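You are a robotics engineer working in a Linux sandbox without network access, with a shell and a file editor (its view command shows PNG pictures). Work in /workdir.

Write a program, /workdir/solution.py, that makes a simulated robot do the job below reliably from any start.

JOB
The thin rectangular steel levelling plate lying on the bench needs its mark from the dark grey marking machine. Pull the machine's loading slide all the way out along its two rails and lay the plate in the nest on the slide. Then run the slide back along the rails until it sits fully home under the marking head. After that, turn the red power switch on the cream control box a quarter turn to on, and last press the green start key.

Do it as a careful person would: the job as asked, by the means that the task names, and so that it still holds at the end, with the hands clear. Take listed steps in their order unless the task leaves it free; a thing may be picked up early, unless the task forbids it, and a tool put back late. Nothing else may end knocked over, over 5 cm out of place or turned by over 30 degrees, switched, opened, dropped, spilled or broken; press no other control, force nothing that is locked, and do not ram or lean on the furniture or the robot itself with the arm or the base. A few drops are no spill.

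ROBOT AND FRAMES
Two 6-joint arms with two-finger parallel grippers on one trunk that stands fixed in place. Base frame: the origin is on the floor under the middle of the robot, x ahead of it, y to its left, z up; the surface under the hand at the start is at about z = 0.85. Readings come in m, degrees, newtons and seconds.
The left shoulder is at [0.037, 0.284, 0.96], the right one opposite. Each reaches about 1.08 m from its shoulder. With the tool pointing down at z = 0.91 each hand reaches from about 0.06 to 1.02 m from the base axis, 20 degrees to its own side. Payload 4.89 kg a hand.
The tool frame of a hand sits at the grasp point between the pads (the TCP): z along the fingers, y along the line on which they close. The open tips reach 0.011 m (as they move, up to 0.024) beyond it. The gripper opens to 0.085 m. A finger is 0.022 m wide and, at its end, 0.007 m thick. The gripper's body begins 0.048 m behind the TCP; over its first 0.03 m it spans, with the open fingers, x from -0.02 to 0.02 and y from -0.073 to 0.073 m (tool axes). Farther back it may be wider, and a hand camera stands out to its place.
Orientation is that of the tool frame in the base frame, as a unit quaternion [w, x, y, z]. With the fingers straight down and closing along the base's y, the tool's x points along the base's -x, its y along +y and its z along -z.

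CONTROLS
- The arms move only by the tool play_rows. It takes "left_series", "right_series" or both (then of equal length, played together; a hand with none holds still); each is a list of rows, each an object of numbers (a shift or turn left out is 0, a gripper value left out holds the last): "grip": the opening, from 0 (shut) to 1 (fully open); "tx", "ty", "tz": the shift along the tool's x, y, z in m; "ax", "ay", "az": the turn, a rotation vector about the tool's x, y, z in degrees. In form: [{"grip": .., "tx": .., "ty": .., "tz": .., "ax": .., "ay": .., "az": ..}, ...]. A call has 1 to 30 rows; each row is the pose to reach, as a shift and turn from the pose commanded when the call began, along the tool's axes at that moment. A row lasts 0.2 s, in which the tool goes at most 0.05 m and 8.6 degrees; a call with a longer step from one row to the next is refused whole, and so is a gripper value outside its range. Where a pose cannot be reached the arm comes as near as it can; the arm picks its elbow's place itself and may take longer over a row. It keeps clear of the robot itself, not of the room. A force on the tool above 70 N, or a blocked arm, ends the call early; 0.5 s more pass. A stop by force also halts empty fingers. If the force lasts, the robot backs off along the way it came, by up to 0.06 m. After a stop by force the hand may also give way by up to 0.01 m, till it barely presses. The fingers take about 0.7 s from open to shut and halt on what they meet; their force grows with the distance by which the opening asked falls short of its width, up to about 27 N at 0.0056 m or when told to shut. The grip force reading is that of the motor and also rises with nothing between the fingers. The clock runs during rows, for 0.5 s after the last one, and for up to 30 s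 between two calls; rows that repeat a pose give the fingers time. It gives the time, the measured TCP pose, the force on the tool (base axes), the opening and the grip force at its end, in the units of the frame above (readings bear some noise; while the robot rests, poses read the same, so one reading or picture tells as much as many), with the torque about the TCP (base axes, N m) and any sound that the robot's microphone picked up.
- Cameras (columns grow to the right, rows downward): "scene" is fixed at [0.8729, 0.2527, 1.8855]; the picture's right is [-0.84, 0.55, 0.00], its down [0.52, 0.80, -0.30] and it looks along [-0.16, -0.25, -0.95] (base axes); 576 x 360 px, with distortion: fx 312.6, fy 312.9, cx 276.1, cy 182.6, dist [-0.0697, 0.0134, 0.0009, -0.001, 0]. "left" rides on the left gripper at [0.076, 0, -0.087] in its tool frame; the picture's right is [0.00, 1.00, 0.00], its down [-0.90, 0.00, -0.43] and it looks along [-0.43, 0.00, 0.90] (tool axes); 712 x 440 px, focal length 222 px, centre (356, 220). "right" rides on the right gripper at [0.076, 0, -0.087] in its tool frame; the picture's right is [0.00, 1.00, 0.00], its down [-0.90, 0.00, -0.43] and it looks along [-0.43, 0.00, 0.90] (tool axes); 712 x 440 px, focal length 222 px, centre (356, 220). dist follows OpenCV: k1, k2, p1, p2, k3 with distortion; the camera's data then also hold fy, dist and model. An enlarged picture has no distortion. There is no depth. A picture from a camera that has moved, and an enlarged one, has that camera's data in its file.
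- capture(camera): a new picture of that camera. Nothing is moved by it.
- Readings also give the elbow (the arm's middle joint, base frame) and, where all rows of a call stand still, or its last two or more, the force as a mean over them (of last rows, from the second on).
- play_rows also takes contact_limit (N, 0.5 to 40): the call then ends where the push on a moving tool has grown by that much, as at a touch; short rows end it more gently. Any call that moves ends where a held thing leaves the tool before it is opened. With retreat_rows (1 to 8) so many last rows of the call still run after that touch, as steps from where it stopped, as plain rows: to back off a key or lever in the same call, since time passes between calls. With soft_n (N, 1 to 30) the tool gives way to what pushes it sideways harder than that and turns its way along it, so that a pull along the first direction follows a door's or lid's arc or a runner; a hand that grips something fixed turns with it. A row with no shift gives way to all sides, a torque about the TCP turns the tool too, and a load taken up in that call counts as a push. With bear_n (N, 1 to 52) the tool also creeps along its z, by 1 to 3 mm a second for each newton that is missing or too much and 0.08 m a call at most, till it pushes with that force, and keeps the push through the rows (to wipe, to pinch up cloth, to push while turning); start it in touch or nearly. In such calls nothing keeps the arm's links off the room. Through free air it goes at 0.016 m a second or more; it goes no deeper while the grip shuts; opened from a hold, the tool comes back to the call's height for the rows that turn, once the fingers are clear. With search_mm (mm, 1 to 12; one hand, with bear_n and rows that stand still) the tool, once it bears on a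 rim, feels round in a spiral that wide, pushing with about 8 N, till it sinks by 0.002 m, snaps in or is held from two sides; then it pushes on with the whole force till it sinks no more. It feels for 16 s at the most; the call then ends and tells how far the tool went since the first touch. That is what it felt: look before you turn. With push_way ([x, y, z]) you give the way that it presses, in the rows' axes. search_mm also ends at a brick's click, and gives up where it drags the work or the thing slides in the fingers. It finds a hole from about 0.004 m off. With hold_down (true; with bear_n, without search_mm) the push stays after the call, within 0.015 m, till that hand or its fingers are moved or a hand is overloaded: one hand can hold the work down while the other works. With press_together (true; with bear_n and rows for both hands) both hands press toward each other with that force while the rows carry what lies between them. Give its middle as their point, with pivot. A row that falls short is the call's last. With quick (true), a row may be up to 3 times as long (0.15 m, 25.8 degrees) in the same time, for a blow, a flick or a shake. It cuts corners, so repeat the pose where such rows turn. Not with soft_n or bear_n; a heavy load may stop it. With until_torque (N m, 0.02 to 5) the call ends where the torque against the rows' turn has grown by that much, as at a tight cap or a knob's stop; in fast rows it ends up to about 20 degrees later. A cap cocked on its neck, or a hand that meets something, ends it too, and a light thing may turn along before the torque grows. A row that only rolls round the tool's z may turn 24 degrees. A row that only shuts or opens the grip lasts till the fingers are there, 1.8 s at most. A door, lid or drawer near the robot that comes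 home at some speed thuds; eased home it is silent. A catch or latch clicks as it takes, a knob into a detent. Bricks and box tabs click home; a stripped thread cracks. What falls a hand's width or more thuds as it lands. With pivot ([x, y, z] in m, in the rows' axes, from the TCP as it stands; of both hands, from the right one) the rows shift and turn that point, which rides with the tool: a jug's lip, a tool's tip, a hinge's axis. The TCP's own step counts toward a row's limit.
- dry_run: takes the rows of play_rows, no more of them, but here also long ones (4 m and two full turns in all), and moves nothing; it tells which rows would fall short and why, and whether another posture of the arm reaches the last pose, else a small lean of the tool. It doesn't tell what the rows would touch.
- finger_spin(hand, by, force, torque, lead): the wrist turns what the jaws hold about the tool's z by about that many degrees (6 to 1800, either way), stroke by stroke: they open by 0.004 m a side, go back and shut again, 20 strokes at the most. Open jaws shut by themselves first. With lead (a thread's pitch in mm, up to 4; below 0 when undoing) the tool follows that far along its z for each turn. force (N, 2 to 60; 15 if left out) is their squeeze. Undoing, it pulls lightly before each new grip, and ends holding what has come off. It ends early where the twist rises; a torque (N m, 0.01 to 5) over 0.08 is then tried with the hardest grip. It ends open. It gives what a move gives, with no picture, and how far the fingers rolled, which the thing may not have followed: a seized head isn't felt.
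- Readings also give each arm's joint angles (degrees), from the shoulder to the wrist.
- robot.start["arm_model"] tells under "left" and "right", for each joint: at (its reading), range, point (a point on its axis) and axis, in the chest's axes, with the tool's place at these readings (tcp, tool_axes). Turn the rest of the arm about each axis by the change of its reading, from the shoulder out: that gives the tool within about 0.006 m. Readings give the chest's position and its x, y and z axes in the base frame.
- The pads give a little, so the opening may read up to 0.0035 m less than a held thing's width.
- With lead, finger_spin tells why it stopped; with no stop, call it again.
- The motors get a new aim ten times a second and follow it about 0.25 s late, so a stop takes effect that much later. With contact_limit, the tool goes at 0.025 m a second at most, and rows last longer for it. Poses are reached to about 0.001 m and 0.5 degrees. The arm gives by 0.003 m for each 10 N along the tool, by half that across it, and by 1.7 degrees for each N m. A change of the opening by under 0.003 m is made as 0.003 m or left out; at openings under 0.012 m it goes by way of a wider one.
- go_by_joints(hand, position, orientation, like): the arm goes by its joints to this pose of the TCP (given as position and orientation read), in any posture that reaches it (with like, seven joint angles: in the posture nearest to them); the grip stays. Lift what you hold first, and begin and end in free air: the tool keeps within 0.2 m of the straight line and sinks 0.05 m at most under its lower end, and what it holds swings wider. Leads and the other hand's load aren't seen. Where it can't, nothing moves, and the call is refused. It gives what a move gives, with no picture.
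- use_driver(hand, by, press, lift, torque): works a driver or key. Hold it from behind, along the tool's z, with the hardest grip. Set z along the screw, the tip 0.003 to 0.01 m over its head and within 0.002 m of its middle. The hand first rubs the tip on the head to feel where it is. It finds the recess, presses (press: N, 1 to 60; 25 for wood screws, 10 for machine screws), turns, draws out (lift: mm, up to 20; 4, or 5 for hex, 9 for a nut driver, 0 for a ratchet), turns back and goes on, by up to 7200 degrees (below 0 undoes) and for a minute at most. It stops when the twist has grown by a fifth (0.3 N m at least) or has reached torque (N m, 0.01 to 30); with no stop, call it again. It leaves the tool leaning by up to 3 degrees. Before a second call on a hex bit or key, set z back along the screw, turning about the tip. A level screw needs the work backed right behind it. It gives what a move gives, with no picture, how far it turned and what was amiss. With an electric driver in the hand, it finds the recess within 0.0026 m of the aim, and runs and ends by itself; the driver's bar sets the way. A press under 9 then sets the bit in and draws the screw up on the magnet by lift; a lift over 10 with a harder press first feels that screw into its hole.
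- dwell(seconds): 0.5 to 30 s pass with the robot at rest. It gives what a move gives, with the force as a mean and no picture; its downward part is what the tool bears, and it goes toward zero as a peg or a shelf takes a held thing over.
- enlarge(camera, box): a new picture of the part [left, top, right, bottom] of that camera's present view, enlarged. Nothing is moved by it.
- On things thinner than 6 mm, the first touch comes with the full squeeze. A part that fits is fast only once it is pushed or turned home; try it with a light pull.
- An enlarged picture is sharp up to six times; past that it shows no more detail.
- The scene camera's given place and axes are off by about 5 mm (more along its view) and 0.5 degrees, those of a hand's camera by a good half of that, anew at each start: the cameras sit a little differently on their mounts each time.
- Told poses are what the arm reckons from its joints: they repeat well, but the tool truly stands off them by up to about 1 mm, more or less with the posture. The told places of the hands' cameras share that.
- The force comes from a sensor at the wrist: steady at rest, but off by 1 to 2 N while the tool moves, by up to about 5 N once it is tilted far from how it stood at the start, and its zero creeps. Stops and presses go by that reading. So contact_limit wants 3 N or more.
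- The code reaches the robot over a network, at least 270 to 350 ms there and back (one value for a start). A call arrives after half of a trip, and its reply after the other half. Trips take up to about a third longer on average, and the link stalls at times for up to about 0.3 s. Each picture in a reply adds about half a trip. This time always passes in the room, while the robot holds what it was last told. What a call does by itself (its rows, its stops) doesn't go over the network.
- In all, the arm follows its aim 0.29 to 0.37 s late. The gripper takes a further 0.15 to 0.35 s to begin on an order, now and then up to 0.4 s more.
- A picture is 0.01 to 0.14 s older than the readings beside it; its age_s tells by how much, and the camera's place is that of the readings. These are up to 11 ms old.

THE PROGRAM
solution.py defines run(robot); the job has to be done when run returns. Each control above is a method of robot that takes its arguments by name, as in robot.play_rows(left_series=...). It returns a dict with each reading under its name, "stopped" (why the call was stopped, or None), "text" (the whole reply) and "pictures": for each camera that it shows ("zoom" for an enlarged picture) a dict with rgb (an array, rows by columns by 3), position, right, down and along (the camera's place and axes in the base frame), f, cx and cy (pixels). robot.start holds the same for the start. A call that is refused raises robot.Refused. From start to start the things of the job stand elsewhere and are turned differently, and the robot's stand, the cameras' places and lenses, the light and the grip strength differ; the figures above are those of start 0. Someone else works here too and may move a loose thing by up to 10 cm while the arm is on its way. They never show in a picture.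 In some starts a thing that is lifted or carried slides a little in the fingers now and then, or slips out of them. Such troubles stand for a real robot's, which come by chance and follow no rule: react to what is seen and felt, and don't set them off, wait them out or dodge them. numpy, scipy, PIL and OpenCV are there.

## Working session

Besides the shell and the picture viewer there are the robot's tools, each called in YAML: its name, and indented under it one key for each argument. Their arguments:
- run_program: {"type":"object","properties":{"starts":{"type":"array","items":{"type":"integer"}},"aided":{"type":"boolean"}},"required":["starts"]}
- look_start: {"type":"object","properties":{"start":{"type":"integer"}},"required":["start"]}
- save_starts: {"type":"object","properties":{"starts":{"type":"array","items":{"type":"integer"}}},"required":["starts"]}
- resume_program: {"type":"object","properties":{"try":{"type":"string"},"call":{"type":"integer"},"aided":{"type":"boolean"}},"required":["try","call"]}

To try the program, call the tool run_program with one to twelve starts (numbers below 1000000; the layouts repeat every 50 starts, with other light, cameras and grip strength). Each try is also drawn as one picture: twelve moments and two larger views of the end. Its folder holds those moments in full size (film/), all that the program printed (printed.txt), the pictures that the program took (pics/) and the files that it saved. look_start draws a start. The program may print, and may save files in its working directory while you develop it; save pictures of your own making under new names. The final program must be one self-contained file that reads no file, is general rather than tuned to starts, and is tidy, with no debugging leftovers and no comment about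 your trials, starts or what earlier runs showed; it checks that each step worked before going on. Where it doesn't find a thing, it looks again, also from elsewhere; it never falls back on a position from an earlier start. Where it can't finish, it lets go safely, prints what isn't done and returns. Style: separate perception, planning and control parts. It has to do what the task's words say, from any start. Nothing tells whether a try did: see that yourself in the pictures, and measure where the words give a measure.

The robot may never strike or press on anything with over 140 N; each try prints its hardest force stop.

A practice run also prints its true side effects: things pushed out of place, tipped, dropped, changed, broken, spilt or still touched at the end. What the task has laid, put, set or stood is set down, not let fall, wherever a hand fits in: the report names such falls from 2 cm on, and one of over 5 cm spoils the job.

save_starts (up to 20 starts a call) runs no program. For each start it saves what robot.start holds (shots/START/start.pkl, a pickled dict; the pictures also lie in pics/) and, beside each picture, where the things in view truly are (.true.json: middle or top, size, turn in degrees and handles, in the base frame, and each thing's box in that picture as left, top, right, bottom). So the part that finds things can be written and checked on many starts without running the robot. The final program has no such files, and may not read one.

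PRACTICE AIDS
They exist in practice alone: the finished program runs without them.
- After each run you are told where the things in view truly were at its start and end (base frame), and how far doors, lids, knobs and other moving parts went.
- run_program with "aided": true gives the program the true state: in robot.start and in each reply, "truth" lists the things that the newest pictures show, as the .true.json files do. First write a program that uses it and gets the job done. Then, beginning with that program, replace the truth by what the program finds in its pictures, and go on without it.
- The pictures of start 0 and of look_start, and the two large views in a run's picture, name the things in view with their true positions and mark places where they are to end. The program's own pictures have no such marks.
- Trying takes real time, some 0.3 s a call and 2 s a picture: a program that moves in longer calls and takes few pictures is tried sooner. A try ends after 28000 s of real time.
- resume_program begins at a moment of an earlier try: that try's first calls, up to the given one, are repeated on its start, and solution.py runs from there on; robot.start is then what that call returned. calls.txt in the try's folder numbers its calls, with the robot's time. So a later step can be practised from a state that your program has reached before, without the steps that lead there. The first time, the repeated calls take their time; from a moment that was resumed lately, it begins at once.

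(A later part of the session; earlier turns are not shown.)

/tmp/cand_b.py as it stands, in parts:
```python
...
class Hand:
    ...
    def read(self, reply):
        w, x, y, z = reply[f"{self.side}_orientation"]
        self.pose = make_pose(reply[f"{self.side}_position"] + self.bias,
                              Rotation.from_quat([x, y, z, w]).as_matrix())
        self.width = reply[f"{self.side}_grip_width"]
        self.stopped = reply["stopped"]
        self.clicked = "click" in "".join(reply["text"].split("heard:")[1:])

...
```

```bash
cd /workdir && md5sum solution.py /tmp/cand_b.py && wc -l solution.py && python3 -c "import ast;ast.parse(open('solution.py').read());print('parses')" && grep -nE "open\(|truth|pickle|imwrite|imread|\.save\(|start ?[0-9]|trial|debug|TODO" solution.py; grep -nE "^(import|from) " solution.py; tail -n 60 solution.py
```

```text
d62fc447592324a24dca4692360feaa8  solution.py
d62fc447592324a24dca4692360feaa8  /tmp/cand_b.py
1515 solution.py
parses
10:from collections import namedtuple
11:from itertools import islice, pairwise, product
13:import cv2
14:import numpy as np
15:from scipy.ndimage import map_coordinates
16:from scipy.spatial.transform import Rotation
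                raise Failure("the switch does not turn to on")
            stroke = self.begin("turn the switch", Planner.turn_switch, panel, angle)
            hand, arc = self.hand, stroke.poses[1:-1]
            outward = panel[:3, 0]
            hand.reach(shift(*0.02 * outward) @ arc[0])
            if not hand.touches(arc[0], 8):
                hand.set_opening(0)
                if hand.holds(0.014, 0.01):
                    hand.follow(np.array(arc[1:]), until_torque=1.0)
                hand.set_opening(SWITCH_OPENING + 0.004)
            hand.reach(shift(*0.04 * outward) @ hand.pose)

    def press_start(self):
        stroke = self.begin("press the key", Planner.press_key, self.panel, self.key)
        hand, (away, before, pressed) = self.hand, stroke.poses
        inward = -self.panel[:3, 0]
        hand.reach(before)
        for force in PUSH_FORCES:
            hand.touches(shift(*(0.003 + force * 0.0003) * inward) @ pressed, force)
            clicked = hand.clicked
            hand.reach(before)
            if clicked:
                hand.reach(away)
                return
        raise Failure("the start key does not click")

    def let_go(self):
        """After a failure: set down what the hand holds, open it and draw it back."""
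        hand = self.hand
        self.set_down()
        hand.set_opening(hand.width + 0.008)
        hand.touches(hand.pose @ shift(z=-0.04), 15)

    def withdraw(self):
        if self.room is not None:
            self.go(self.hand.rest)


def run(robot):
    job = Job(robot)
    steps = [("find the marking machine", job.survey),
             ("pull the slide out and lay the plate in the nest", job.load_plate),
             ("run the slide home", job.run_in),
             ("turn the power switch on", job.switch_on),
             ("press the start key", job.press_start),
             ("draw the hands back", job.withdraw)]
    troubles = (Failure, robot.Refused, ValueError)
    for number, (_, step) in enumerate(steps):
        try:
            step()
        except troubles as trouble:
            print(f"Stopped, because {trouble}.")
            print("Not done:", "; ".join(name for name, _ in steps[number:]))
            try:
                job.let_go()
                job.withdraw()
            except troubles as further_trouble:
                print(f"The hand stays where it is, because {further_trouble}.")
            return
    print("The plate is loaded, the power is on and the start key has been pressed.")
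```

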